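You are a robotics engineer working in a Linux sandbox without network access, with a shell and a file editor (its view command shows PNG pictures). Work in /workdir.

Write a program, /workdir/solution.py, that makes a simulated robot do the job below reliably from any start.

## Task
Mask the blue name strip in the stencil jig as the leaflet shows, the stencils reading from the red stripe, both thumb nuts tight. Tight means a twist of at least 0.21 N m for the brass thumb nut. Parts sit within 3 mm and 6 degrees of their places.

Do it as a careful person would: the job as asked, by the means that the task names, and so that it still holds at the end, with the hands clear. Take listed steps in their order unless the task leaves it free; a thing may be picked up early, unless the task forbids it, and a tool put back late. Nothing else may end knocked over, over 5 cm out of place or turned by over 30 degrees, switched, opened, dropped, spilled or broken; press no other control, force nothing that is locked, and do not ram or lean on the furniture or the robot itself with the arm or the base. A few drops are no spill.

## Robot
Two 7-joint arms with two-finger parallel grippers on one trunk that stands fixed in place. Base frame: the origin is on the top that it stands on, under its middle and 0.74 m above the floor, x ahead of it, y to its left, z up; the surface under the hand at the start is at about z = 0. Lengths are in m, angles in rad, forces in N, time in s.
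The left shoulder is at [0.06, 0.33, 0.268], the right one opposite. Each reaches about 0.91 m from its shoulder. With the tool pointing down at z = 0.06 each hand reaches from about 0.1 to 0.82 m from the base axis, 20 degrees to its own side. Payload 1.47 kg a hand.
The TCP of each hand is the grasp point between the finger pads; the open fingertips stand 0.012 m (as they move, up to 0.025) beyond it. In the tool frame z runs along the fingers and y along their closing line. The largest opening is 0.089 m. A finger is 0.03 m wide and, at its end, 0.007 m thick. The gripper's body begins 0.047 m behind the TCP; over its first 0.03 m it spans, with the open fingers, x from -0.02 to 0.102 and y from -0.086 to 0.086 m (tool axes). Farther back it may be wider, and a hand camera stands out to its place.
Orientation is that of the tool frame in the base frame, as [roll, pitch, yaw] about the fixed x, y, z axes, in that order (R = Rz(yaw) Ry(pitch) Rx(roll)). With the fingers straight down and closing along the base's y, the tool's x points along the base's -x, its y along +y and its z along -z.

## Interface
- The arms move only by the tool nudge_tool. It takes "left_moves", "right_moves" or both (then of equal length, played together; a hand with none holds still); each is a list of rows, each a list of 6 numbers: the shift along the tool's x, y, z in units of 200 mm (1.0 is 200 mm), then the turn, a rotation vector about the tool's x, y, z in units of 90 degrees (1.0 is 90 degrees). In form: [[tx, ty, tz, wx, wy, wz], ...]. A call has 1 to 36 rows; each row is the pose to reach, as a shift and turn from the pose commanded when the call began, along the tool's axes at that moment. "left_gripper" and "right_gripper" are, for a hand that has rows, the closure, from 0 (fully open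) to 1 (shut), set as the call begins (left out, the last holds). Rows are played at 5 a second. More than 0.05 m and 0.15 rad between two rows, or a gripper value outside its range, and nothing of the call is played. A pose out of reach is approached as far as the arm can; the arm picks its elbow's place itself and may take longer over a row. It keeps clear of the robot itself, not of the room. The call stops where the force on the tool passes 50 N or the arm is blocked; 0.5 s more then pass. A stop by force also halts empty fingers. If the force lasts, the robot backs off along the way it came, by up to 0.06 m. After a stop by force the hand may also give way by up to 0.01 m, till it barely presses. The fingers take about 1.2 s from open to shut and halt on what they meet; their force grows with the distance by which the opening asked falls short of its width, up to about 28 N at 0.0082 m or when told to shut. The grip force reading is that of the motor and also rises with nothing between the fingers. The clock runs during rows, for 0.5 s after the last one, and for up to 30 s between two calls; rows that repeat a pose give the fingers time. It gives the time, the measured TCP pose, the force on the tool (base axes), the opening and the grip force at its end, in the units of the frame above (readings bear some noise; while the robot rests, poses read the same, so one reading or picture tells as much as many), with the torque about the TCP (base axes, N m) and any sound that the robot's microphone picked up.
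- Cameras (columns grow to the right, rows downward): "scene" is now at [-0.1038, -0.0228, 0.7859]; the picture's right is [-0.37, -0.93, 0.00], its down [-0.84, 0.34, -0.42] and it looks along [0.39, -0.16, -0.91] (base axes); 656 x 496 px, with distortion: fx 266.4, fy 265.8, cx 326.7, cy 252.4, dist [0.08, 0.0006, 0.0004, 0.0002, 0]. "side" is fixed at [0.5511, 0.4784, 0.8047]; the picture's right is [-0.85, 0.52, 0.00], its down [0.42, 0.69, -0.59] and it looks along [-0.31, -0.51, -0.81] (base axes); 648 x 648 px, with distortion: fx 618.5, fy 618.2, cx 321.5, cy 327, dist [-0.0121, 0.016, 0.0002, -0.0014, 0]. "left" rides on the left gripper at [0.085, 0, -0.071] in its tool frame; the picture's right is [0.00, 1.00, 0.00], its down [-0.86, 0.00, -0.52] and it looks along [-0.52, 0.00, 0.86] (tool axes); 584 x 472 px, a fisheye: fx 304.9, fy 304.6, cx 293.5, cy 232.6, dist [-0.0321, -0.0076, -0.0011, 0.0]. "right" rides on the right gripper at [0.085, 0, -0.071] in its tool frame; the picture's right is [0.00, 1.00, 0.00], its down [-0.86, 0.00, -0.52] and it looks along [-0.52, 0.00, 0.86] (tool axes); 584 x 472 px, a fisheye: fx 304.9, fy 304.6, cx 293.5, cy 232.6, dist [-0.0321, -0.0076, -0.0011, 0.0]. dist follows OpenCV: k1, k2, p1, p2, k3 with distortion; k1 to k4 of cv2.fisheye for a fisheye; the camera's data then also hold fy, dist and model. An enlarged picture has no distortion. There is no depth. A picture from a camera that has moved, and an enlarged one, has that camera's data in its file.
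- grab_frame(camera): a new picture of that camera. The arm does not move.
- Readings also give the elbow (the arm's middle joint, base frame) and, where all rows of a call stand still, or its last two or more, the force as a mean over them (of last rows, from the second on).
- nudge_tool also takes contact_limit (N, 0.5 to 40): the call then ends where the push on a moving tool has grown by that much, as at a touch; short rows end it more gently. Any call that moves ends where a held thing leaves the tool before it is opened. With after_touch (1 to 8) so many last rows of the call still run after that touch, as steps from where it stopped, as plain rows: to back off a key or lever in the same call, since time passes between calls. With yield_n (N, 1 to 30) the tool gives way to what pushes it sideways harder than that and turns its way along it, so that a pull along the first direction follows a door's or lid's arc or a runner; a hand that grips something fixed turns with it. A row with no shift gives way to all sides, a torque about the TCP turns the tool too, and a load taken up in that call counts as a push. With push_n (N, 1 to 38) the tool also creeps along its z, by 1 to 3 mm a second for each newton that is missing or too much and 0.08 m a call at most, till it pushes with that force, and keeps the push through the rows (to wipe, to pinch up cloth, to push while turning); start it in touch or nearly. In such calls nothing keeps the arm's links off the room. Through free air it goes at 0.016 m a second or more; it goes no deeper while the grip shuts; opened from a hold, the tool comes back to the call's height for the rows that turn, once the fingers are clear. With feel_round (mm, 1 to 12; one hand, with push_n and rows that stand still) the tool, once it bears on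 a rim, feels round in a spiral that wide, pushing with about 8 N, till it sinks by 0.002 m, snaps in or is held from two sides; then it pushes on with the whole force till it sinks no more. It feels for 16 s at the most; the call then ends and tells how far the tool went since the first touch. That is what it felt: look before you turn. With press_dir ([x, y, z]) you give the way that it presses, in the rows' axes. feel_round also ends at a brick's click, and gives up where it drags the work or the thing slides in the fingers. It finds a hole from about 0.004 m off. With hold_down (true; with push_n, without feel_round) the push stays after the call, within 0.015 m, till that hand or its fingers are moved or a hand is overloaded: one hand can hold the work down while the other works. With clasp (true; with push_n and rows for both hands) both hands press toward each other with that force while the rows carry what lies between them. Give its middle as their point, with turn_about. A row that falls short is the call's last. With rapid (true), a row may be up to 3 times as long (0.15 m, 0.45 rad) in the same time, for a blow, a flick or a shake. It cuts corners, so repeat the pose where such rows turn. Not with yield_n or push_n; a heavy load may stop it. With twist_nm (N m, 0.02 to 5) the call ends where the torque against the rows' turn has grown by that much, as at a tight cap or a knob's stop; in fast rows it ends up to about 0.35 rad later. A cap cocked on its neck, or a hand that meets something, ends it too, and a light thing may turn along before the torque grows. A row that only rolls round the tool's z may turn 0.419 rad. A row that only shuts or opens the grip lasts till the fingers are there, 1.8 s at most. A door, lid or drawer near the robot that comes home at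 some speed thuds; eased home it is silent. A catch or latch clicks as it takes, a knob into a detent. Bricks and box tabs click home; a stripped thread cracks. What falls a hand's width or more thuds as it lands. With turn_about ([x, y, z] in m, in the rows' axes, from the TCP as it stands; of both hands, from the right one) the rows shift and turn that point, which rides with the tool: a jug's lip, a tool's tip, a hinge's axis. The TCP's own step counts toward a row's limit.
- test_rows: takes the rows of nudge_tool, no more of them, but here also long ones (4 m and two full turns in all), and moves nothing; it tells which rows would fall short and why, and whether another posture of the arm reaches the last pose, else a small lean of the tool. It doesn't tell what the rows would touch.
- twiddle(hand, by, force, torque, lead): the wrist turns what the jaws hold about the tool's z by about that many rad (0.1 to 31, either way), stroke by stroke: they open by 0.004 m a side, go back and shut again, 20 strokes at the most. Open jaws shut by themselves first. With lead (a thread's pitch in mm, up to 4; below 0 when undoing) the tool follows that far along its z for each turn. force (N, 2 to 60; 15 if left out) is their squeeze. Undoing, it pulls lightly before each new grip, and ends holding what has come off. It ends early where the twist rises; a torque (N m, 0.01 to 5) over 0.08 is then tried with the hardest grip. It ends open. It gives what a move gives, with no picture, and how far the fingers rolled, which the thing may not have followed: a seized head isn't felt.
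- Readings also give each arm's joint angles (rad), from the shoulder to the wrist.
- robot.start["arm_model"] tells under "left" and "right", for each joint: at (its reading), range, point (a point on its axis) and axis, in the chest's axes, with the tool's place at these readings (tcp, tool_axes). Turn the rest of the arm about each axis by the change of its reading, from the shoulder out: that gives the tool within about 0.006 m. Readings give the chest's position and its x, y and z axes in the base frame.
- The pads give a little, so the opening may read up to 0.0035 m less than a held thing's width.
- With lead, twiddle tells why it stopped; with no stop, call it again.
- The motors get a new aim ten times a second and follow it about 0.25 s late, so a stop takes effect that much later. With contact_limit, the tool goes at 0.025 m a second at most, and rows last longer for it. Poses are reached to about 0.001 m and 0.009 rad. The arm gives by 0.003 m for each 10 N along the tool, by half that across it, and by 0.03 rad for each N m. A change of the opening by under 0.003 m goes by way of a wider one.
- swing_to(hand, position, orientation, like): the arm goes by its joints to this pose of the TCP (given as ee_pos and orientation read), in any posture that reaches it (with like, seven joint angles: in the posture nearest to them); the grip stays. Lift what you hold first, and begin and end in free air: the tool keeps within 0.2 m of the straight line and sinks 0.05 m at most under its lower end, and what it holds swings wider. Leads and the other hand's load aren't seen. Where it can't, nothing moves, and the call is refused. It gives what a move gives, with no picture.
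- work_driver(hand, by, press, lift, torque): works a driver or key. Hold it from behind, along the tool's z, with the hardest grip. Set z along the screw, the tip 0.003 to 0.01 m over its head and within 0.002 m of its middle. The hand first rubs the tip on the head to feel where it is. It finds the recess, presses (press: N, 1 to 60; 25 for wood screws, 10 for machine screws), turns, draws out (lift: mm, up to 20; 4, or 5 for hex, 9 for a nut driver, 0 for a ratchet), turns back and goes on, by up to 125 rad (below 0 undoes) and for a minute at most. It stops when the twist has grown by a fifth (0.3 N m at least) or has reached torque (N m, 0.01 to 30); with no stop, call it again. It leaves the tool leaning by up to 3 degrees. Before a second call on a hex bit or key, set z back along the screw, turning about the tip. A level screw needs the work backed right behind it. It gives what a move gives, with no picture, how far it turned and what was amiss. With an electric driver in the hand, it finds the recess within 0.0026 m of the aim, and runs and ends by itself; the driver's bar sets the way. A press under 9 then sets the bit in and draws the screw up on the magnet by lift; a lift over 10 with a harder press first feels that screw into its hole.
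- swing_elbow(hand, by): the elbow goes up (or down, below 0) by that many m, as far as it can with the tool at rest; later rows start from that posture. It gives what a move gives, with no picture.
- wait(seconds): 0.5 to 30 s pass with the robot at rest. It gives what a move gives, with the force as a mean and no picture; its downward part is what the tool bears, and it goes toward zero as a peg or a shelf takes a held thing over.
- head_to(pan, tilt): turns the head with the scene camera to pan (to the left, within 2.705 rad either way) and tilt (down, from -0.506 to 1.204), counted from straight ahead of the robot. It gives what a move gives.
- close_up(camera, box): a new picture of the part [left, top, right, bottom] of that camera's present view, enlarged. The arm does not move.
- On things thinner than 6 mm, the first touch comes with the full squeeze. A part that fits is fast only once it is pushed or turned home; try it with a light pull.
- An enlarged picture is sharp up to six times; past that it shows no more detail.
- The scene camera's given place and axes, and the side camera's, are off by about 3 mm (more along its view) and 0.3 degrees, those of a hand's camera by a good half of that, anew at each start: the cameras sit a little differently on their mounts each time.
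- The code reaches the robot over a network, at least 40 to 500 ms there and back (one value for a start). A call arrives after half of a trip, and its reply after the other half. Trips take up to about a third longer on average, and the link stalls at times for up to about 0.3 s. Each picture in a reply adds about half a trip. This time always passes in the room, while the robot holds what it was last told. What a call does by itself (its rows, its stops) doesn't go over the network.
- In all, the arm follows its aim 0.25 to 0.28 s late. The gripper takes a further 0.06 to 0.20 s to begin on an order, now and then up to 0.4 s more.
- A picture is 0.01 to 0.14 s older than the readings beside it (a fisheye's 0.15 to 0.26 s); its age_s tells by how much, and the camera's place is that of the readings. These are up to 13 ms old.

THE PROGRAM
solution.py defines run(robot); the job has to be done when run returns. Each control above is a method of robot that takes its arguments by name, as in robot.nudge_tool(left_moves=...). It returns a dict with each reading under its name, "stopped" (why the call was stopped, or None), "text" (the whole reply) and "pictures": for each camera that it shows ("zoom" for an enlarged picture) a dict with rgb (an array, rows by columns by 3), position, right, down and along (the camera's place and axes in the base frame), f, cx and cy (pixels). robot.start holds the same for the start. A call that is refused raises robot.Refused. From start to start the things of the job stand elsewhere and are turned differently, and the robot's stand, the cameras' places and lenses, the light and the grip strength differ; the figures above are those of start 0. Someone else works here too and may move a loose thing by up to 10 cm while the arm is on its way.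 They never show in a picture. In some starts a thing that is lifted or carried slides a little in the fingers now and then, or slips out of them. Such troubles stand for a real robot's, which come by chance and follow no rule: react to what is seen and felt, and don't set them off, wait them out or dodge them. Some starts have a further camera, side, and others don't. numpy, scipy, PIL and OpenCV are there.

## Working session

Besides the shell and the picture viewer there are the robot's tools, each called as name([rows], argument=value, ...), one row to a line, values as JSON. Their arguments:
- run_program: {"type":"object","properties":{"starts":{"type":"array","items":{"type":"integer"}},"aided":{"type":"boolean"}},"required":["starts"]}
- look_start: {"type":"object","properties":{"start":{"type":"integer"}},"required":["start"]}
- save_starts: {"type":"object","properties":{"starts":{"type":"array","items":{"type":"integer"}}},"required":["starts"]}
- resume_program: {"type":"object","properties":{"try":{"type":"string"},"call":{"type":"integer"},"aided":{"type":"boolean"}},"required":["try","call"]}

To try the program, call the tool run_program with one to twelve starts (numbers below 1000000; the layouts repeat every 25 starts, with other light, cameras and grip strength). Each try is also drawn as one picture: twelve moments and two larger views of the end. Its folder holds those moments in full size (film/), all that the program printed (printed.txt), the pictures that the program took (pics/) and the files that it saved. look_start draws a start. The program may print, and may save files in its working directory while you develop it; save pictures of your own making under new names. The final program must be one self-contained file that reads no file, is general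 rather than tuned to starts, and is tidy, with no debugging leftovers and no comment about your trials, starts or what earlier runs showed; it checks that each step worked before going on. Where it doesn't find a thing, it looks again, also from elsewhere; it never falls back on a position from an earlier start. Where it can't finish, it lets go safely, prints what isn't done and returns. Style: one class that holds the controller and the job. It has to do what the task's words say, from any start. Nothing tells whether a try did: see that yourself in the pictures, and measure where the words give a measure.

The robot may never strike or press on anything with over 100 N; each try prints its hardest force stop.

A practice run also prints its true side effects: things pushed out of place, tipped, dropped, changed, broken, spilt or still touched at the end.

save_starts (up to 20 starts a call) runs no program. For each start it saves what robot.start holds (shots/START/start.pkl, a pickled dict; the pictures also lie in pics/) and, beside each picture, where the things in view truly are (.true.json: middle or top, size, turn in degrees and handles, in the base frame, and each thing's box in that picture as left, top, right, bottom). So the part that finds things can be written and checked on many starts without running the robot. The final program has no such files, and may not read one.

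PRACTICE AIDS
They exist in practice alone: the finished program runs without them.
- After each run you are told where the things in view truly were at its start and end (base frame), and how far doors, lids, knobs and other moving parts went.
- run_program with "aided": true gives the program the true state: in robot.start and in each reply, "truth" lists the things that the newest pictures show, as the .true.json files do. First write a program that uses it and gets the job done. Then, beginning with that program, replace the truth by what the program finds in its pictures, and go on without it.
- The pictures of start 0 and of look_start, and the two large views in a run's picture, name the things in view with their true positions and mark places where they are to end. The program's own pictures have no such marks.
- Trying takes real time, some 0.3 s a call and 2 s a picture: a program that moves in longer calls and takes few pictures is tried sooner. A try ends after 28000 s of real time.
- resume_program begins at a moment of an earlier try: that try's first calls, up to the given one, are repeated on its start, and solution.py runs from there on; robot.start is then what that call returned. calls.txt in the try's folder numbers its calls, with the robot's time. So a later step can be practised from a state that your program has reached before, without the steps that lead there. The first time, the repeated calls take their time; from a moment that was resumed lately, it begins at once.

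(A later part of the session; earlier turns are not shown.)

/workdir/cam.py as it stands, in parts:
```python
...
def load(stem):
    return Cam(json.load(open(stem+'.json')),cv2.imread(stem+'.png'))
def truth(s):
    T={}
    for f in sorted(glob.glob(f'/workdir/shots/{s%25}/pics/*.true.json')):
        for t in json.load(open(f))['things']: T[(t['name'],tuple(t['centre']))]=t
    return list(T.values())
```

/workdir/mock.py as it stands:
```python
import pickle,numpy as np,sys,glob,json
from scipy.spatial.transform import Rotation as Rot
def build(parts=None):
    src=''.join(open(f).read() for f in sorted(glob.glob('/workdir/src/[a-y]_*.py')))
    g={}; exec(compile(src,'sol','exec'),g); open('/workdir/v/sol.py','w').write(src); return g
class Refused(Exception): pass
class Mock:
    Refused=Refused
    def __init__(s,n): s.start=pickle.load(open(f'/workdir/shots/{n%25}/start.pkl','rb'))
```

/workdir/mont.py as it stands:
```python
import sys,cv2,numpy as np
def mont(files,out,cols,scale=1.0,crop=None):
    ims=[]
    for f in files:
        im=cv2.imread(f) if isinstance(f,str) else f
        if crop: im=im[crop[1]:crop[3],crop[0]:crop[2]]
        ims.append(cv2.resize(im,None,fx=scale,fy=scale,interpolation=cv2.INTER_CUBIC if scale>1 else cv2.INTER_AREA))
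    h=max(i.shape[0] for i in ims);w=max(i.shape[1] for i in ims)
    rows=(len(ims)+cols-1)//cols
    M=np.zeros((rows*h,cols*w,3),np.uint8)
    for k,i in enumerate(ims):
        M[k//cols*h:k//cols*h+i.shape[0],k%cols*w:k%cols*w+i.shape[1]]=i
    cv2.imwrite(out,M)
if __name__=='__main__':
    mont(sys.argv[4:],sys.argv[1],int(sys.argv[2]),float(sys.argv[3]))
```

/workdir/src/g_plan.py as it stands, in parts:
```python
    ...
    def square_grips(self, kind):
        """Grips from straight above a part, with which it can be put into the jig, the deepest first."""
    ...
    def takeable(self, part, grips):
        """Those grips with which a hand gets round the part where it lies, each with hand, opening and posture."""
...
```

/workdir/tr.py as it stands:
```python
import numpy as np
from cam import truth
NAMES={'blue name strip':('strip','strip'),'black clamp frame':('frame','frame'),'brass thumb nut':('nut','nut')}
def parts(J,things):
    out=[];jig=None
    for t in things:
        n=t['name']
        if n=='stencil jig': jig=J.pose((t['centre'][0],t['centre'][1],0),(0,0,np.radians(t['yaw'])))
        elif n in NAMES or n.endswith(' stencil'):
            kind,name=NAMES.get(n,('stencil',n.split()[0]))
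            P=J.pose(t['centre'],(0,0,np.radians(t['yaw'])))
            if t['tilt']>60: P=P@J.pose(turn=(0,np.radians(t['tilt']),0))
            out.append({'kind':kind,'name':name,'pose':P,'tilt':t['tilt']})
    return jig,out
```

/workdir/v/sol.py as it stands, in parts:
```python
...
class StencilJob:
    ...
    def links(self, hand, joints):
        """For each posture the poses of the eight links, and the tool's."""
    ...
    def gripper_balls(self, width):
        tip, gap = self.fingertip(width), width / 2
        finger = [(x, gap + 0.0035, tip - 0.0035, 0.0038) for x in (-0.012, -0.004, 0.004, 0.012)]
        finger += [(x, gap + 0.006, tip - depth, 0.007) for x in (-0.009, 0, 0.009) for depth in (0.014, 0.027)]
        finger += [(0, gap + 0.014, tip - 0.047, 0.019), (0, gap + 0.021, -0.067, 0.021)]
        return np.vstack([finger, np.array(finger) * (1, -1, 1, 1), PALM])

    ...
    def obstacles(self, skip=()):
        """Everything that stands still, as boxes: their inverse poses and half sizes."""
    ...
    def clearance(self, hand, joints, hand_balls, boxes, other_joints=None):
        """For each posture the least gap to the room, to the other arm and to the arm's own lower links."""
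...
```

run_program(starts=[6,13,4,23], aided=true)

```text
start 6: the program ran to its end; ended at 123 s after 89 calls; force stops 0; side effects: none; picture: runs/012_start6/film.png
truly, at the start (base frame, m): blue name strip middle [0.156, 0.009, 0.018], turned 125.0 degrees; arrow stencil middle [0.084, 0.184, 0.01], turned 94.0 degrees; one stencil middle [0.372, 0.247, 0.019], turned 17.0 degrees; zero stencil middle [0.414, 0.361, 0.01], turned -113.0 degrees; zero stencil middle [0.211, 0.272, 0.019], turned -128.0 degrees; letter stencil middle [0.447, 0.19, 0.019], turned 107.0 degrees; star stencil middle [0.286, 0.349, 0.01], turned -100.0 degrees; black clamp frame middle [0.296, -0.453, 0.013], turned 85.0 degrees; brass thumb nut middle [0.405, -0.397, 0.018], turned -35.0 degrees; brass thumb nut middle [0.141, -0.148, 0.015], turned -85.0 degrees; stencil leaflet middle [0.586, -0.06, 0.142], turned -90.0 degrees; stencil work board middle [0.422, -0.06, 0.009], turned -90.0 degrees; stencil jig middle [0.322, -0.06, 0.036], turned -90.0 degrees
truly, at the end (base frame, m): blue name strip middle [0.156, 0.009, 0.018], turned 125.0 degrees; arrow stencil middle [0.084, 0.184, 0.01], turned 94.0 degrees; one stencil middle [0.372, 0.247, 0.019], turned 17.0 degrees; zero stencil middle [0.414, 0.361, 0.01], turned -113.0 degrees; zero stencil middle [0.211, 0.272, 0.019], turned -128.0 degrees; letter stencil middle [0.447, 0.19, 0.019], turned 107.0 degrees; star stencil middle [0.286, 0.349, 0.01], turned -100.0 degrees; black clamp frame middle [0.296, -0.453, 0.013], turned 85.0 degrees; brass thumb nut middle [0.405, -0.397, 0.018], turned -35.0 degrees; brass thumb nut middle [0.141, -0.148, 0.015], turned -85.0 degrees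; stencil jig middle [0.322, -0.06, 0.036], turned -90.0 degrees; stencil work board middle [0.422, -0.06, 0.009], turned -90.0 degrees
REFUSED swing_to it found no way there; nothing moved
no route zero right
done 122.8 30

start 13: the program ran to its end; ended at 130 s after 91 calls; force stops 0; side effects: none; picture: runs/012_start13/film.png
truly, at the start (base frame, m): blue name strip middle [0.168, -0.026, 0.019], turned -118.0 degrees; arrow stencil middle [0.044, 0.213, 0.01], turned 175.0 degrees; one stencil middle [0.428, 0.221, 0.019], turned 101.0 degrees; zero stencil middle [0.325, 0.301, 0.019], turned -80.0 degrees; zero stencil middle [0.283, 0.211, 0.019], turned 57.0 degrees; letter stencil middle [0.175, 0.147, 0.019], turned -4.0 degrees; star stencil middle [0.431, 0.097, 0.019], turned 12.0 degrees; black clamp frame middle [0.338, -0.451, 0.016], turned -12.0 degrees; brass thumb nut middle [0.457, -0.292, 0.018], turned -67.0 degrees; brass thumb nut middle [0.141, -0.27, 0.015], turned -85.0 degrees; stencil leaflet middle [0.586, -0.06, 0.142], turned -90.0 degrees; stencil work board middle [0.422, -0.06, 0.009], turned -90.0 degrees; stencil jig middle [0.322, -0.06, 0.036], turned -90.0 degrees
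truly, at the end (base frame, m): blue name strip middle [0.168, -0.026, 0.019], turned -118.0 degrees; arrow stencil middle [0.044, 0.213, 0.01], turned 175.0 degrees; one stencil middle [0.428, 0.221, 0.019], turned 101.0 degrees; zero stencil middle [0.325, 0.301, 0.019], turned -80.0 degrees; zero stencil middle [0.283, 0.211, 0.019], turned 57.0 degrees; letter stencil middle [0.175, 0.147, 0.019], turned -4.0 degrees; star stencil middle [0.431, 0.097, 0.019], turned 12.0 degrees; black clamp frame middle [0.338, -0.451, 0.016], turned -12.0 degrees; brass thumb nut middle [0.457, -0.292, 0.018], turned -67.0 degrees; brass thumb nut middle [0.141, -0.27, 0.015], turned -85.0 degrees; stencil jig middle [0.322, -0.06, 0.036], turned -90.0 degrees; stencil work board middle [0.422, -0.06, 0.009], turned -90.0 degrees; stencil leaflet middle [0.586, -0.06, 0.142], turned -90.0 degrees
done 129.7 31

start 4: the program ran to its end; ended at 126 s after 74 calls; force stops 0; side effects: none; picture: runs/012_start4/film.png
truly, at the start (base frame, m): blue name strip middle [0.111, -0.627, 0.016], turned 178.0 degrees; arrow stencil middle [0.025, -0.449, 0.01], turned -39.0 degrees; one stencil middle [0.178, -0.218, 0.019], turned -179.0 degrees; zero stencil middle [0.206, -0.522, 0.019], turned -176.0 degrees; zero stencil middle [0.215, -0.377, 0.019], turned -80.0 degrees; letter stencil middle [0.11, -0.476, 0.01], turned 137.0 degrees; star stencil middle [0.362, -0.266, 0.019], turned 21.0 degrees; black clamp frame middle [0.341, -0.901, 0.022], turned -179.0 degrees; brass thumb nut middle [0.417, -0.565, 0.018], turned -156.0 degrees; brass thumb nut middle [0.191, -0.795, 0.018], turned 175.0 degrees; stencil jig middle [0.322, -0.56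, 0.036], turned -90.0 degrees
truly, at the end (base frame, m): blue name strip middle [0.111, -0.627, 0.016], turned 178.0 degrees; arrow stencil middle [0.025, -0.449, 0.01], turned -39.0 degrees; one stencil middle [0.178, -0.218, 0.019], turned -179.0 degrees; zero stencil middle [0.206, -0.522, 0.019], turned -176.0 degrees; zero stencil middle [0.215, -0.377, 0.019], turned -80.0 degrees; letter stencil middle [0.11, -0.476, 0.01], turned 137.0 degrees; star stencil middle [0.362, -0.266, 0.019], turned 21.0 degrees; black clamp frame middle [0.341, -0.901, 0.022], turned -179.0 degrees; brass thumb nut middle [0.417, -0.565, 0.018], turned -156.0 degrees; brass thumb nut middle [0.191, -0.795, 0.018], turned 175.0 degrees; stencil jig middle [0.322, -0.56, 0.036], turned -90.0 degrees; stencil work board middle [0.422, -0.56, 0.009], turned -90.0 degrees; stencil leaflet middle [0.586, -0.56, 0.142], turned -90.0 degrees
no jig view left 0
no jig view left 1
no jig view left 2
done 125.4 26

start 23: the program ran to its end; ended at 132 s after 81 calls; force stops 0; side effects: none; picture: runs/012_start23/film.png
truly, at the start (base frame, m): blue name strip middle [0.234, -0.01, 0.019], turned -114.0 degrees; arrow stencil middle [0.181, 0.213, 0.015], turned 60.0 degrees; one stencil middle [0.397, 0.299, 0.019], turned -170.0 degrees; zero stencil middle [0.391, 0.415, 0.01], turned -99.0 degrees; zero stencil middle [0.215, 0.302, 0.015], turned 90.0 degrees; letter stencil middle [0.488, 0.203, 0.019], turned -173.0 degrees; star stencil middle [0.475, 0.099, 0.019], turned 144.0 degrees; black clamp frame middle [0.313, -0.331, 0.02], turned 174.0 degrees; brass thumb nut middle [0.33, -0.231, 0.018], turned -68.0 degrees; brass thumb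 nut middle [0.122, -0.11, 0.009], turned 2.0 degrees; stencil leaflet middle [0.636, -0.01, 0.142], turned -90.0 degrees; stencil jig middle [0.372, -0.01, 0.036], turned -90.0 degrees; stencil work board middle [0.472, -0.01, 0.009], turned -90.0 degrees
truly, at the end (base frame, m): blue name strip middle [0.234, -0.01, 0.019], turned -114.0 degrees; arrow stencil middle [0.181, 0.213, 0.015], turned 60.0 degrees; one stencil middle [0.397, 0.299, 0.019], turned -170.0 degrees; zero stencil middle [0.391, 0.415, 0.01], turned -99.0 degrees; zero stencil middle [0.215, 0.302, 0.015], turned 90.0 degrees; letter stencil middle [0.488, 0.203, 0.019], turned -173.0 degrees; star stencil middle [0.475, 0.099, 0.019], turned 144.0 degrees; black clamp frame middle [0.313, -0.331, 0.02], turned 174.0 degrees; brass thumb nut middle [0.33, -0.231, 0.018], turned -68.0 degrees; brass thumb nut middle [0.122, -0.11, 0.009], turned 2.0 degrees; stencil jig middle [0.372, -0.01, 0.036], turned -90.0 degrees; stencil work board middle [0.472, -0.01, 0.009], turned -90.0 degrees
done 131.5 29
```

```bash
cd /workdir && cat > data.py <<'EOF'
import pickle,glob,cv2,numpy as np
from mock import *
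def loadrun(d):
    D=pickle.load(open(d+'/data.pkl','rb'))
    for p in D['pics']: p['pic']['rgb']=cv2.imdecode(p['pic']['rgb'],1)
    return D
def bgr(p): return np.ascontiguousarray(p['pic']['rgb'][...,::-1])
EOF
python3 - <<'EOF'
import sys; sys.path.insert(0,'/workdir')
from data import *
from mont import mont
ims=[]
for s in (6,13):
    D=loadrun(f'/workdir/runs/012_start{s}')
    ims+=[bgr(p) for p in D['pics'] if p['tag'][0] in('near','look','far') and p['tag'][1]['tilt']>60]
mont(ims,'/workdir/v/a.png',4,0.55)
D=loadrun(f'/workdir/runs/012_start13')
mont([bgr(p) for p in D['pics'] if p['tag'][0] in('survey','jig') or p['tag'][0] in('near','look') and p['tag'][1]['size'][0]>0.1],'/workdir/v/b.png',4,0.6)
EOF
tail -12 runs/012_start6/calls.txt
```

```text
77 105.7 s close_up
78 106.6 s swing_to
79 109.0 s swing_to
80 111.5 s swing_to
81 111.9 s close_up
82 112.7 s swing_to
83 114.8 s swing_to
84 115.9 s swing_to
85 119.2 s swing_to
86 121.4 s swing_to
87 122.8 s swing_to
88 123.2 s close_up
```

View /workdir/v/a.png

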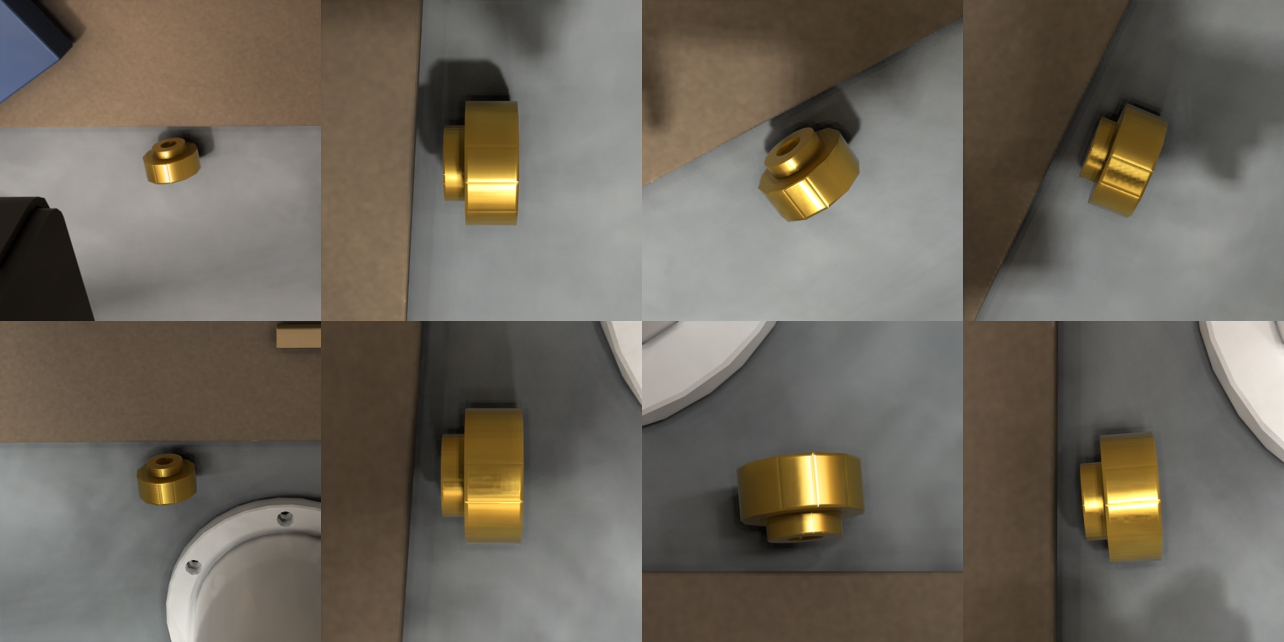

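View /workdir/v/b.png

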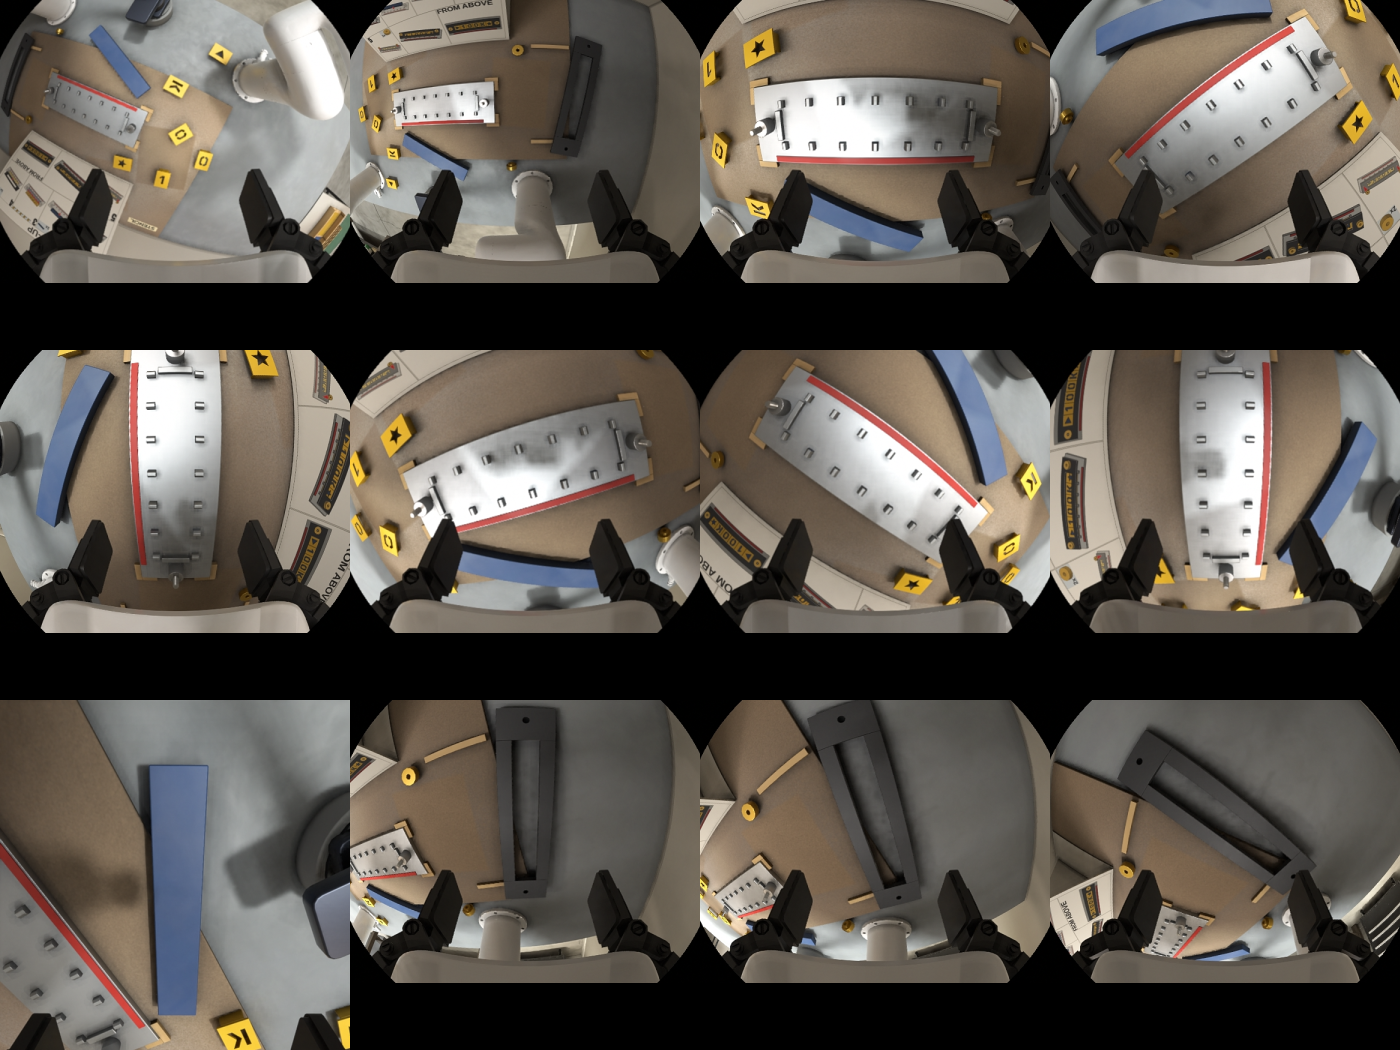

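```bash
cd /workdir && cat > t3.py <<'EOF'
from data import *
from tr import *
np.set_printoptions(precision=3,suppress=True,linewidth=150)
g=build()
J=g['StencilJob'](Mock(6)); J.jig,J.loose=parts(J,truth(6))
D=loadrun('runs/012_start6')
for p in D['pics'][-8:]: print(p['tag'][0],p['tag'][1]['name'],p['camera'],p['q'][p['camera']],p['tool'][:3,3])
p=[p for p in J.loose if p['name']=='zero' and p['pose'][0,3]<0.3][0]
G=J.takeable(p,J.square_grips('stencil'))
for x in G[:4]: print(x['hand'],x['cost'],x['above'],J.links(x['hand'],x['above'])[1][0][:3].ravel(), J.clearance(x['hand'],x['above'],J.gripper_balls(0.089),J.obstacles([p]),g['PARKED']))
EOF
python3 t3.py; grep -n -B3 -A3 -i refus runs/012_start6/calls.txt
```

```text
near one stencil left [ 0.251 -0.332  0.009  2.71   0.     0.764  0.559] [0.372 0.247 0.122]
near zero stencil left [-0.037 -0.194 -0.051  2.615 -0.017  0.721 -2.047] [0.414 0.361 0.112]
near black clamp frame right [-0.585 -0.654  0.005  2.705  0.002  1.091  1.08 ] [ 0.294 -0.483  0.197]
look black clamp frame right [-0.469 -0.569 -0.01   2.724 -0.01   0.99   0.024] [ 0.317 -0.464  0.171]
look black clamp frame right [-0.525 -0.588 -0.005  2.74  -0.003  0.99   0.576] [ 0.307 -0.475  0.171]
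near brass thumb nut right [-0.202 -0.22   0.009  2.613  0.005  0.754 -0.112] [ 0.405 -0.397  0.12 ]
near arrow stencil right [ 2.086  0.347 -0.599  2.018  0.258  0.855  2.847] [0.083 0.184 0.113]
near star stencil right [ 1.239  1.145  0.028  0.593 -0.03   1.407 -0.138] [0.287 0.347 0.113]
right 1.4795945602501175 [ 1.445  0.376 -0.076  1.969 -0.209  0.538 -2.506] [-0.588 -0.788  0.182  0.192 -0.753  0.616  0.233  0.248 -0.296 -0.    -0.955  0.12 ] [0.007]
right 1.6327875724152006 [ 1.445  0.376 -0.076  1.969 -0.209  0.538  0.636] [ 0.588  0.788  0.182  0.192  0.753 -0.616  0.233  0.248  0.296 -0.    -0.955  0.12 ] [0.007]
left 4.057774539178479 [ 0.882 -1.418 -1.065  2.96  -0.748  1.493 -1.532] [-0.588 -0.788 -0.182  0.23  -0.753  0.616 -0.233  0.296  0.296 -0.    -0.955  0.12 ] [0.059]
left 4.190472161339015 [ 2.324  1.082 -2.388  2.957  0.764  1.513  0.211] [ 0.588  0.788 -0.182  0.23   0.753 -0.616 -0.233  0.296 -0.296 -0.    -0.955  0.12 ] [0.024]
```

run_program(starts=[0,1,2,3,5,7,8,9,10,11], aided=true)

```text
start 0: the program ran to its end; ended at 121 s after 82 calls; force stops 0; side effects: none; picture: runs/013_start0/film.png
truly, at the start (base frame, m): blue name strip middle [0.202, -0.16, 0.019], turned -90.0 degrees; arrow stencil middle [0.319, 0.231, 0.015], turned -176.0 degrees; one stencil middle [0.434, 0.219, 0.015], turned 106.0 degrees; zero stencil middle [0.405, 0.108, 0.019], turned 36.0 degrees; zero stencil middle [0.182, 0.087, 0.019], turned -117.0 degrees; letter stencil middle [0.108, 0.22, 0.01], turned 41.0 degrees; star stencil middle [0.423, -0.128, 0.019], turned -71.0 degrees; black clamp frame middle [0.262, -0.531, 0.019], turned -168.0 degrees; brass thumb nut middle [0.319, -0.36, 0.018], turned 97.0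 degrees; brass thumb nut middle [0.076, -0.158, 0.009], turned -121.0 degrees; stencil leaflet middle [0.586, -0.16, 0.142], turned -90.0 degrees; stencil jig middle [0.322, -0.16, 0.036], turned -90.0 degrees; stencil work board middle [0.422, -0.16, 0.009], turned -90.0 degrees
truly, at the end (base frame, m): blue name strip middle [0.202, -0.16, 0.019], turned -90.0 degrees; arrow stencil middle [0.319, 0.231, 0.015], turned -176.0 degrees; one stencil middle [0.434, 0.219, 0.015], turned 106.0 degrees; zero stencil middle [0.405, 0.108, 0.019], turned 36.0 degrees; zero stencil middle [0.182, 0.087, 0.019], turned -117.0 degrees; letter stencil middle [0.108, 0.22, 0.01], turned 41.0 degrees; star stencil middle [0.423, -0.128, 0.019], turned -71.0 degrees; black clamp frame middle [0.262, -0.531, 0.019], turned -168.0 degrees; brass thumb nut middle [0.319, -0.36, 0.018], turned 97.0 degrees; brass thumb nut middle [0.076, -0.158, 0.009], turned -121.0 degrees; stencil jig middle [0.322, -0.16, 0.036], turned -90.0 degrees; stencil work board middle [0.422, -0.16, 0.009], turned -90.0 degrees
done 120.0 29

start 1: the program ran to its end; ended at 125 s after 82 calls; force stops 0; side effects: none; picture: runs/013_start1/film.png
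truly, at the start (base frame, m): blue name strip middle [0.219, -0.001, 0.019], turned -109.0 degrees; arrow stencil middle [0.315, 0.374, 0.015], turned 62.0 degrees; one stencil middle [0.2, 0.212, 0.015], turned 111.0 degrees; zero stencil middle [0.19, 0.306, 0.015], turned -77.0 degrees; zero stencil middle [0.288, 0.219, 0.019], turned 104.0 degrees; letter stencil middle [0.483, 0.256, 0.019], turned 110.0 degrees; star stencil middle [0.463, 0.345, 0.019], turned 152.0 degrees; black clamp frame middle [0.389, -0.38, 0.021], turned -174.0 degrees; brass thumb nut middle [0.425, -0.271, 0.018], turned 125.0 degrees; brass thumb nut middle [0.267, -0.192, 0.018], turned -3.0 degrees; stencil jig middle [0.372, -0.01, 0.036], turned -90.0 degrees; stencil work board middle [0.472, -0.01, 0.009], turned -90.0 degrees; stencil leaflet middle [0.636, -0.01, 0.142], turned -90.0 degrees
truly, at the end (base frame, m): blue name strip middle [0.219, -0.001, 0.019], turned -109.0 degrees; arrow stencil middle [0.315, 0.374, 0.015], turned 62.0 degrees; one stencil middle [0.2, 0.212, 0.015], turned 111.0 degrees; zero stencil middle [0.19, 0.306, 0.015], turned -77.0 degrees; zero stencil middle [0.288, 0.219, 0.019], turned 104.0 degrees; letter stencil middle [0.483, 0.256, 0.019], turned 110.0 degrees; star stencil middle [0.463, 0.345, 0.019], turned 152.0 degrees; black clamp frame middle [0.389, -0.38, 0.021], turned -174.0 degrees; brass thumb nut middle [0.425, -0.271, 0.018], turned 125.0 degrees; brass thumb nut middle [0.267, -0.192, 0.018], turned -3.0 degrees; stencil jig middle [0.372, -0.01, 0.036], turned -90.0 degrees; stencil work board middle [0.472, -0.01, 0.009], turned -90.0 degrees
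done 123.8 29

start 2: the program ran to its end; ended at 119 s after 81 calls; force stops 0; side effects: none; picture: runs/013_start2/film.png
truly, at the start (base frame, m): blue name strip middle [0.124, -0.079, 0.01], turned -88.0 degrees; arrow stencil middle [0.481, -0.168, 0.019], turned -67.0 degrees; one stencil middle [0.195, 0.209, 0.015], turned 12.0 degrees; zero stencil middle [0.487, 0.084, 0.019], turned 122.0 degrees; zero stencil middle [0.476, 0.275, 0.015], turned 118.0 degrees; letter stencil middle [0.104, 0.1, 0.01], turned -15.0 degrees; star stencil middle [0.37, 0.275, 0.015], turned -58.0 degrees; black clamp frame middle [0.393, -0.52, 0.015], turned 144.0 degrees; brass thumb nut middle [0.467, -0.306, 0.018], turned -111.0 degrees; brass thumb nut middle [0.153, -0.249, 0.009], turned -176.0 degrees; stencil leaflet middle [0.636, -0.11, 0.142], turned -90.0 degrees; stencil jig middle [0.372, -0.11, 0.036], turned -90.0 degrees; stencil work board middle [0.472, -0.11, 0.009], turned -90.0 degrees
truly, at the end (base frame, m): blue name strip middle [0.124, -0.079, 0.01], turned -88.0 degrees; arrow stencil middle [0.481, -0.168, 0.019], turned -67.0 degrees; one stencil middle [0.195, 0.209, 0.015], turned 12.0 degrees; zero stencil middle [0.487, 0.084, 0.019], turned 122.0 degrees; zero stencil middle [0.476, 0.275, 0.015], turned 118.0 degrees; letter stencil middle [0.104, 0.1, 0.01], turned -15.0 degrees; star stencil middle [0.37, 0.275, 0.015], turned -58.0 degrees; black clamp frame middle [0.393, -0.52, 0.015], turned 144.0 degrees; brass thumb nut middle [0.467, -0.306, 0.018], turned -111.0 degrees; brass thumb nut middle [0.153, -0.249, 0.009], turned -176.0 degrees; stencil jig middle [0.372, -0.11, 0.036], turned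 -90.0 degrees; stencil work board middle [0.472, -0.11, 0.009], turned -90.0 degrees
done 118.0 29

start 3: the program ran to its end; ended at 131 s after 83 calls; force stops 0; side effects: none; picture: runs/013_start3/film.png
truly, at the start (base frame, m): blue name strip middle [0.252, -0.01, 0.019], turned -90.0 degrees; arrow stencil middle [0.478, 0.327, 0.019], turned 48.0 degrees; one stencil middle [0.528, 0.248, 0.019], turned -39.0 degrees; zero stencil middle [0.092, 0.161, 0.01], turned 7.0 degrees; zero stencil middle [0.127, 0.011, 0.01], turned 78.0 degrees; letter stencil middle [0.34, 0.35, 0.015], turned 160.0 degrees; star stencil middle [0.247, 0.251, 0.019], turned -5.0 degrees; black clamp frame middle [0.401, -0.412, 0.013], turned -77.0 degrees; brass thumb nut middle [0.166, -0.138, 0.009], turned -154.0 degrees; brass thumb nut middle [0.17, -0.238, 0.009], turned 158.0 degrees; stencil leaflet middle [0.636, -0.01, 0.142], turned -90.0 degrees; stencil work board middle [0.472, -0.01, 0.009], turned -90.0 degrees; stencil jig middle [0.372, -0.01, 0.036], turned -90.0 degrees
truly, at the end (base frame, m): blue name strip middle [0.252, -0.01, 0.019], turned -90.0 degrees; arrow stencil middle [0.478, 0.327, 0.019], turned 48.0 degrees; one stencil middle [0.528, 0.248, 0.019], turned -39.0 degrees; zero stencil middle [0.092, 0.161, 0.01], turned 7.0 degrees; zero stencil middle [0.127, 0.011, 0.01], turned 78.0 degrees; letter stencil middle [0.34, 0.35, 0.015], turned 160.0 degrees; star stencil middle [0.247, 0.251, 0.019], turned -5.0 degrees; black clamp frame middle [0.401, -0.412, 0.013], turned -77.0 degrees; brass thumb nut middle [0.166, -0.138, 0.009], turned -154.0 degrees; brass thumb nut middle [0.17, -0.238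, 0.009], turned 158.0 degrees; stencil jig middle [0.372, -0.01, 0.036], turned -90.0 degrees; stencil work board middle [0.472, -0.01, 0.009], turned -90.0 degrees
done 130.4 29

start 5: the program ran to its end; ended at 153 s after 82 calls; force stops 0; side effects: none; picture: runs/013_start5/film.png
truly, at the start (base frame, m): blue name strip middle [0.193, -0.182, 0.017], turned 106.0 degrees; arrow stencil middle [0.507, 0.249, 0.019], turned -60.0 degrees; one stencil middle [0.209, 0.068, 0.015], turned -79.0 degrees; zero stencil middle [0.306, 0.222, 0.019], turned -122.0 degrees; zero stencil middle [0.49, 0.009, 0.019], turned 155.0 degrees; letter stencil middle [0.402, 0.172, 0.019], turned 61.0 degrees; star stencil middle [0.183, 0.23, 0.015], turned 109.0 degrees; black clamp frame middle [0.392, -0.425, 0.022], turned 0.0 degrees; brass thumb nut middle [0.475, -0.302, 0.018], turned -158.0 degrees; brass thumb nut middle [0.446, -0.515, 0.009], turned 42.0 degrees; stencil jig middle [0.372, -0.11, 0.036], turned -90.0 degrees; stencil work board middle [0.472, -0.11, 0.009], turned -90.0 degrees; stencil leaflet middle [0.636, -0.11, 0.142], turned -90.0 degrees
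truly, at the end (base frame, m): blue name strip middle [0.193, -0.182, 0.017], turned 106.0 degrees; arrow stencil middle [0.507, 0.249, 0.019], turned -60.0 degrees; one stencil middle [0.209, 0.068, 0.015], turned -79.0 degrees; zero stencil middle [0.306, 0.222, 0.019], turned -122.0 degrees; zero stencil middle [0.49, 0.009, 0.019], turned 155.0 degrees; letter stencil middle [0.402, 0.172, 0.019], turned 61.0 degrees; star stencil middle [0.183, 0.23, 0.015], turned 109.0 degrees; black clamp frame middle [0.392, -0.425, 0.022], turned 0.0 degrees; brass thumb nut middle [0.475, -0.302, 0.018], turned -158.0 degrees; brass thumb nut middle [0.446, -0.515, 0.009], turned 42.0 degrees; stencil jig middle [0.372, -0.11, 0.036], turned -90.0 degrees
done 151.7 29

start 7: the program ran to its end; ended at 138 s after 82 calls; force stops 0; side effects: none; picture: runs/013_start7/film.png
truly, at the start (base frame, m): blue name strip middle [0.252, -0.11, 0.019], turned -90.0 degrees; arrow stencil middle [0.531, 0.252, 0.019], turned 86.0 degrees; one stencil middle [0.197, 0.166, 0.015], turned 143.0 degrees; zero stencil middle [0.452, 0.253, 0.015], turned -4.0 degrees; zero stencil middle [0.468, 0.044, 0.019], turned 171.0 degrees; letter stencil middle [0.462, 0.17, 0.019], turned -14.0 degrees; star stencil middle [0.366, 0.275, 0.015], turned 120.0 degrees; black clamp frame middle [0.239, -0.433, 0.02], turned -1.0 degrees; brass thumb nut middle [0.135, -0.198, 0.009], turned -113.0 degrees; brass thumb nut middle [0.477, -0.03, 0.018], turned 16.0 degrees; stencil jig middle [0.372, -0.11, 0.036], turned -90.0 degrees; stencil work board middle [0.472, -0.11, 0.009], turned -90.0 degrees; stencil leaflet middle [0.636, -0.11, 0.142], turned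 -90.0 degrees
truly, at the end (base frame, m): blue name strip middle [0.252, -0.11, 0.019], turned -90.0 degrees; arrow stencil middle [0.531, 0.252, 0.019], turned 86.0 degrees; one stencil middle [0.197, 0.166, 0.015], turned 143.0 degrees; zero stencil middle [0.452, 0.253, 0.015], turned -4.0 degrees; zero stencil middle [0.468, 0.044, 0.019], turned 171.0 degrees; letter stencil middle [0.462, 0.17, 0.019], turned -14.0 degrees; star stencil middle [0.366, 0.275, 0.015], turned 120.0 degrees; black clamp frame middle [0.239, -0.433, 0.02], turned -1.0 degrees; brass thumb nut middle [0.135, -0.198, 0.009], turned -113.0 degrees; brass thumb nut middle [0.477, -0.03, 0.018], turned 16.0 degrees; stencil jig middle [0.372, -0.11, 0.036], turned -90.0 degrees; stencil work board middle [0.472, -0.11, 0.009], turned -90.0 degrees
done 136.9 29

start 8: the program ran to its end; ended at 152 s after 81 calls; force stops 0; side effects: none; picture: runs/013_start8/film.png
truly, at the start (base frame, m): blue name strip middle [0.188, -0.101, 0.016], turned 70.0 degrees; arrow stencil middle [0.469, 0.02, 0.019], turned -23.0 degrees; one stencil middle [0.406, 0.334, 0.01], turned -13.0 degrees; zero stencil middle [0.317, 0.316, 0.01], turned 119.0 degrees; zero stencil middle [0.136, 0.097, 0.01], turned 31.0 degrees; letter stencil middle [0.547, 0.153, 0.019], turned -117.0 degrees; star stencil middle [0.466, 0.192, 0.019], turned -95.0 degrees; black clamp frame middle [0.409, -0.507, 0.013], turned -108.0 degrees; brass thumb nut middle [0.258, -0.265, 0.018], turned 142.0 degrees; brass thumb nut middle [0.463, -0.113, 0.018], turned -108.0 degrees; stencil jig middle [0.372, -0.11, 0.036], turned -90.0 degrees; stencil work board middle [0.472,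 -0.11, 0.009], turned -90.0 degrees; stencil leaflet middle [0.636, -0.11, 0.142], turned -90.0 degrees
truly, at the end (base frame, m): blue name strip middle [0.188, -0.101, 0.016], turned 70.0 degrees; arrow stencil middle [0.469, 0.02, 0.019], turned -23.0 degrees; one stencil middle [0.406, 0.334, 0.01], turned -13.0 degrees; zero stencil middle [0.317, 0.316, 0.01], turned 119.0 degrees; zero stencil middle [0.136, 0.097, 0.01], turned 31.0 degrees; letter stencil middle [0.547, 0.153, 0.019], turned -117.0 degrees; star stencil middle [0.466, 0.192, 0.019], turned -95.0 degrees; black clamp frame middle [0.409, -0.507, 0.013], turned -108.0 degrees; brass thumb nut middle [0.258, -0.265, 0.018], turned 142.0 degrees; brass thumb nut middle [0.463, -0.113, 0.018], turned -108.0 degrees; stencil jig middle [0.372, -0.11, 0.036], turned -90.0 degrees
done 150.5 29

start 9: the program ran to its end; ended at 130 s after 91 calls; force stops 0; side effects: none; picture: runs/013_start9/film.png
truly, at the start (base frame, m): blue name strip middle [0.202, 0.04, 0.019], turned -90.0 degrees; arrow stencil middle [0.35, 0.273, 0.019], turned -132.0 degrees; one stencil middle [0.445, 0.429, 0.017], turned 89.0 degrees; zero stencil middle [0.141, 0.206, 0.015], turned -38.0 degrees; zero stencil middle [0.357, 0.369, 0.019], turned -87.0 degrees; letter stencil middle [0.469, 0.312, 0.019], turned 108.0 degrees; star stencil middle [0.342, 0.459, 0.01], turned -89.0 degrees; black clamp frame middle [0.342, -0.275, 0.022], turned 0.0 degrees; brass thumb nut middle [0.455, -0.073, 0.018], turned -91.0 degrees; brass thumb nut middle [0.087, -0.052, 0.009], turned 167.0 degrees; stencil leaflet middle [0.586, 0.04, 0.142], turned -90.0 degrees; stencil work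 board middle [0.422, 0.04, 0.009], turned -90.0 degrees; stencil jig middle [0.322, 0.04, 0.036], turned -90.0 degrees
truly, at the end (base frame, m): blue name strip middle [0.202, 0.04, 0.019], turned -90.0 degrees; arrow stencil middle [0.35, 0.273, 0.019], turned -132.0 degrees; one stencil middle [0.445, 0.429, 0.017], turned 89.0 degrees; zero stencil middle [0.141, 0.206, 0.015], turned -38.0 degrees; zero stencil middle [0.357, 0.369, 0.019], turned -87.0 degrees; letter stencil middle [0.469, 0.312, 0.019], turned 108.0 degrees; star stencil middle [0.342, 0.459, 0.01], turned -89.0 degrees; black clamp frame middle [0.342, -0.275, 0.022], turned 0.0 degrees; brass thumb nut middle [0.455, -0.073, 0.018], turned -91.0 degrees; brass thumb nut middle [0.087, -0.052, 0.009], turned 167.0 degrees; stencil jig middle [0.322, 0.04, 0.036], turned -90.0 degrees; stencil work board middle [0.422, 0.04, 0.009], turned -90.0 degrees; stencil leaflet middle [0.586, 0.04, 0.142], turned -90.0 degrees
done 129.1 31

start 10: the program ran to its end; ended at 119 s after 82 calls; force stops 0; side effects: none; picture: runs/013_start10/film.png
truly, at the start (base frame, m): blue name strip middle [0.268, -0.013, 0.019], turned 93.0 degrees; arrow stencil middle [0.332, 0.371, 0.015], turned 67.0 degrees; one stencil middle [0.177, -0.063, 0.01], turned 138.0 degrees; zero stencil middle [0.355, 0.221, 0.019], turned -58.0 degrees; zero stencil middle [0.544, 0.27, 0.019], turned -34.0 degrees; letter stencil middle [0.473, 0.188, 0.019], turned -54.0 degrees; star stencil middle [0.27, 0.267, 0.019], turned 179.0 degrees; black clamp frame middle [0.392, -0.325, 0.022], turned 0.0 degrees; brass thumb nut middle [0.362, -0.244, 0.018], turned 97.0 degrees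; brass thumb nut middle [0.502, -0.154, 0.018], turned 113.0 degrees; stencil jig middle [0.372, -0.01, 0.036], turned -90.0 degrees; stencil work board middle [0.472, -0.01, 0.009], turned -90.0 degrees; stencil leaflet middle [0.636, -0.01, 0.142], turned -90.0 degrees
truly, at the end (base frame, m): blue name strip middle [0.268, -0.013, 0.019], turned 93.0 degrees; arrow stencil middle [0.332, 0.371, 0.015], turned 67.0 degrees; one stencil middle [0.177, -0.063, 0.01], turned 138.0 degrees; zero stencil middle [0.355, 0.221, 0.019], turned -58.0 degrees; zero stencil middle [0.544, 0.27, 0.019], turned -34.0 degrees; letter stencil middle [0.473, 0.188, 0.019], turned -54.0 degrees; star stencil middle [0.27, 0.267, 0.019], turned 179.0 degrees; black clamp frame middle [0.392, -0.325, 0.022], turned 0.0 degrees; brass thumb nut middle [0.362, -0.244, 0.018], turned 97.0 degrees; brass thumb nut middle [0.502, -0.154, 0.018], turned 113.0 degrees; stencil jig middle [0.372, -0.01, 0.036], turned -90.0 degrees; stencil work board middle [0.472, -0.01, 0.009], turned -90.0 degrees
done 118.6 29

start 11: the program ran to its end; ended at 163 s after 89 calls; force stops 0; side effects: none; picture: runs/013_start11/film.png
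truly, at the start (base frame, m): blue name strip middle [0.252, -0.01, 0.019], turned -90.0 degrees; arrow stencil middle [0.19, 0.041, 0.014], turned 179.0 degrees; one stencil middle [0.489, 0.292, 0.019], turned -64.0 degrees; zero stencil middle [0.082, 0.089, 0.01], turned -62.0 degrees; zero stencil middle [0.35, 0.383, 0.015], turned 151.0 degrees; letter stencil middle [0.484, 0.038, 0.019], turned -122.0 degrees; star stencil middle [0.266, 0.37, 0.015], turned -76.0 degrees; black clamp frame middle [0.335, -0.336, 0.02], turned 168.0 degrees; brass thumb nut middle [0.24, -0.183, 0.018], turned -25.0 degrees; brass thumb nut middle [0.126, -0.096, 0.009], turned -21.0 degrees; stencil leaflet middle [0.636, -0.01, 0.142], turned -90.0 degrees; stencil work board middle [0.472, -0.01, 0.009], turned -90.0 degrees; stencil jig middle [0.372, -0.01, 0.036], turned -90.0 degrees
truly, at the end (base frame, m): blue name strip middle [0.252, -0.01, 0.019], turned -90.0 degrees; arrow stencil middle [0.19, 0.041, 0.014], turned 179.0 degrees; one stencil middle [0.489, 0.292, 0.019], turned -64.0 degrees; zero stencil middle [0.082, 0.089, 0.01], turned -62.0 degrees; zero stencil middle [0.35, 0.383, 0.015], turned 151.0 degrees; letter stencil middle [0.484, 0.038, 0.019], turned -122.0 degrees; star stencil middle [0.266, 0.37, 0.015], turned -76.0 degrees; black clamp frame middle [0.335, -0.336, 0.02], turned 168.0 degrees; brass thumb nut middle [0.24, -0.183, 0.018], turned -25.0 degrees; brass thumb nut middle [0.126, -0.096, 0.009], turned -21.0 degrees; stencil jig middle [0.372, -0.01, 0.036], turned -90.0 degrees; stencil work board middle [0.472, -0.01, 0.009], turned -90.0 degrees
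done 161.7 29
```

```bash
cd /workdir && python3 - <<'EOF'
from data import *
from mont import mont
ims=[]
for s in (0,5,8,9):
    D=loadrun(f'/workdir/runs/013_start{s}')
    ims+=[bgr(p) for p in D['pics'] if p['tag'][0] in('near',) and p['tag'][1]['name'] in('brass thumb nut',)][:1]
    ims+=[bgr(p) for p in D['pics'] if p['tag'][0] in('near',) and p['tag'][1]['name'] in('blue name strip','letter stencil')]
    if s==9: ims+=[bgr(p) for p in D['pics'] if p['tag'][0] in('near','look','far') and p['tag'][1]['tilt']>60]
mont(ims,'/workdir/v/a.png',4,0.55)
EOF
```

```text
(no output)
```

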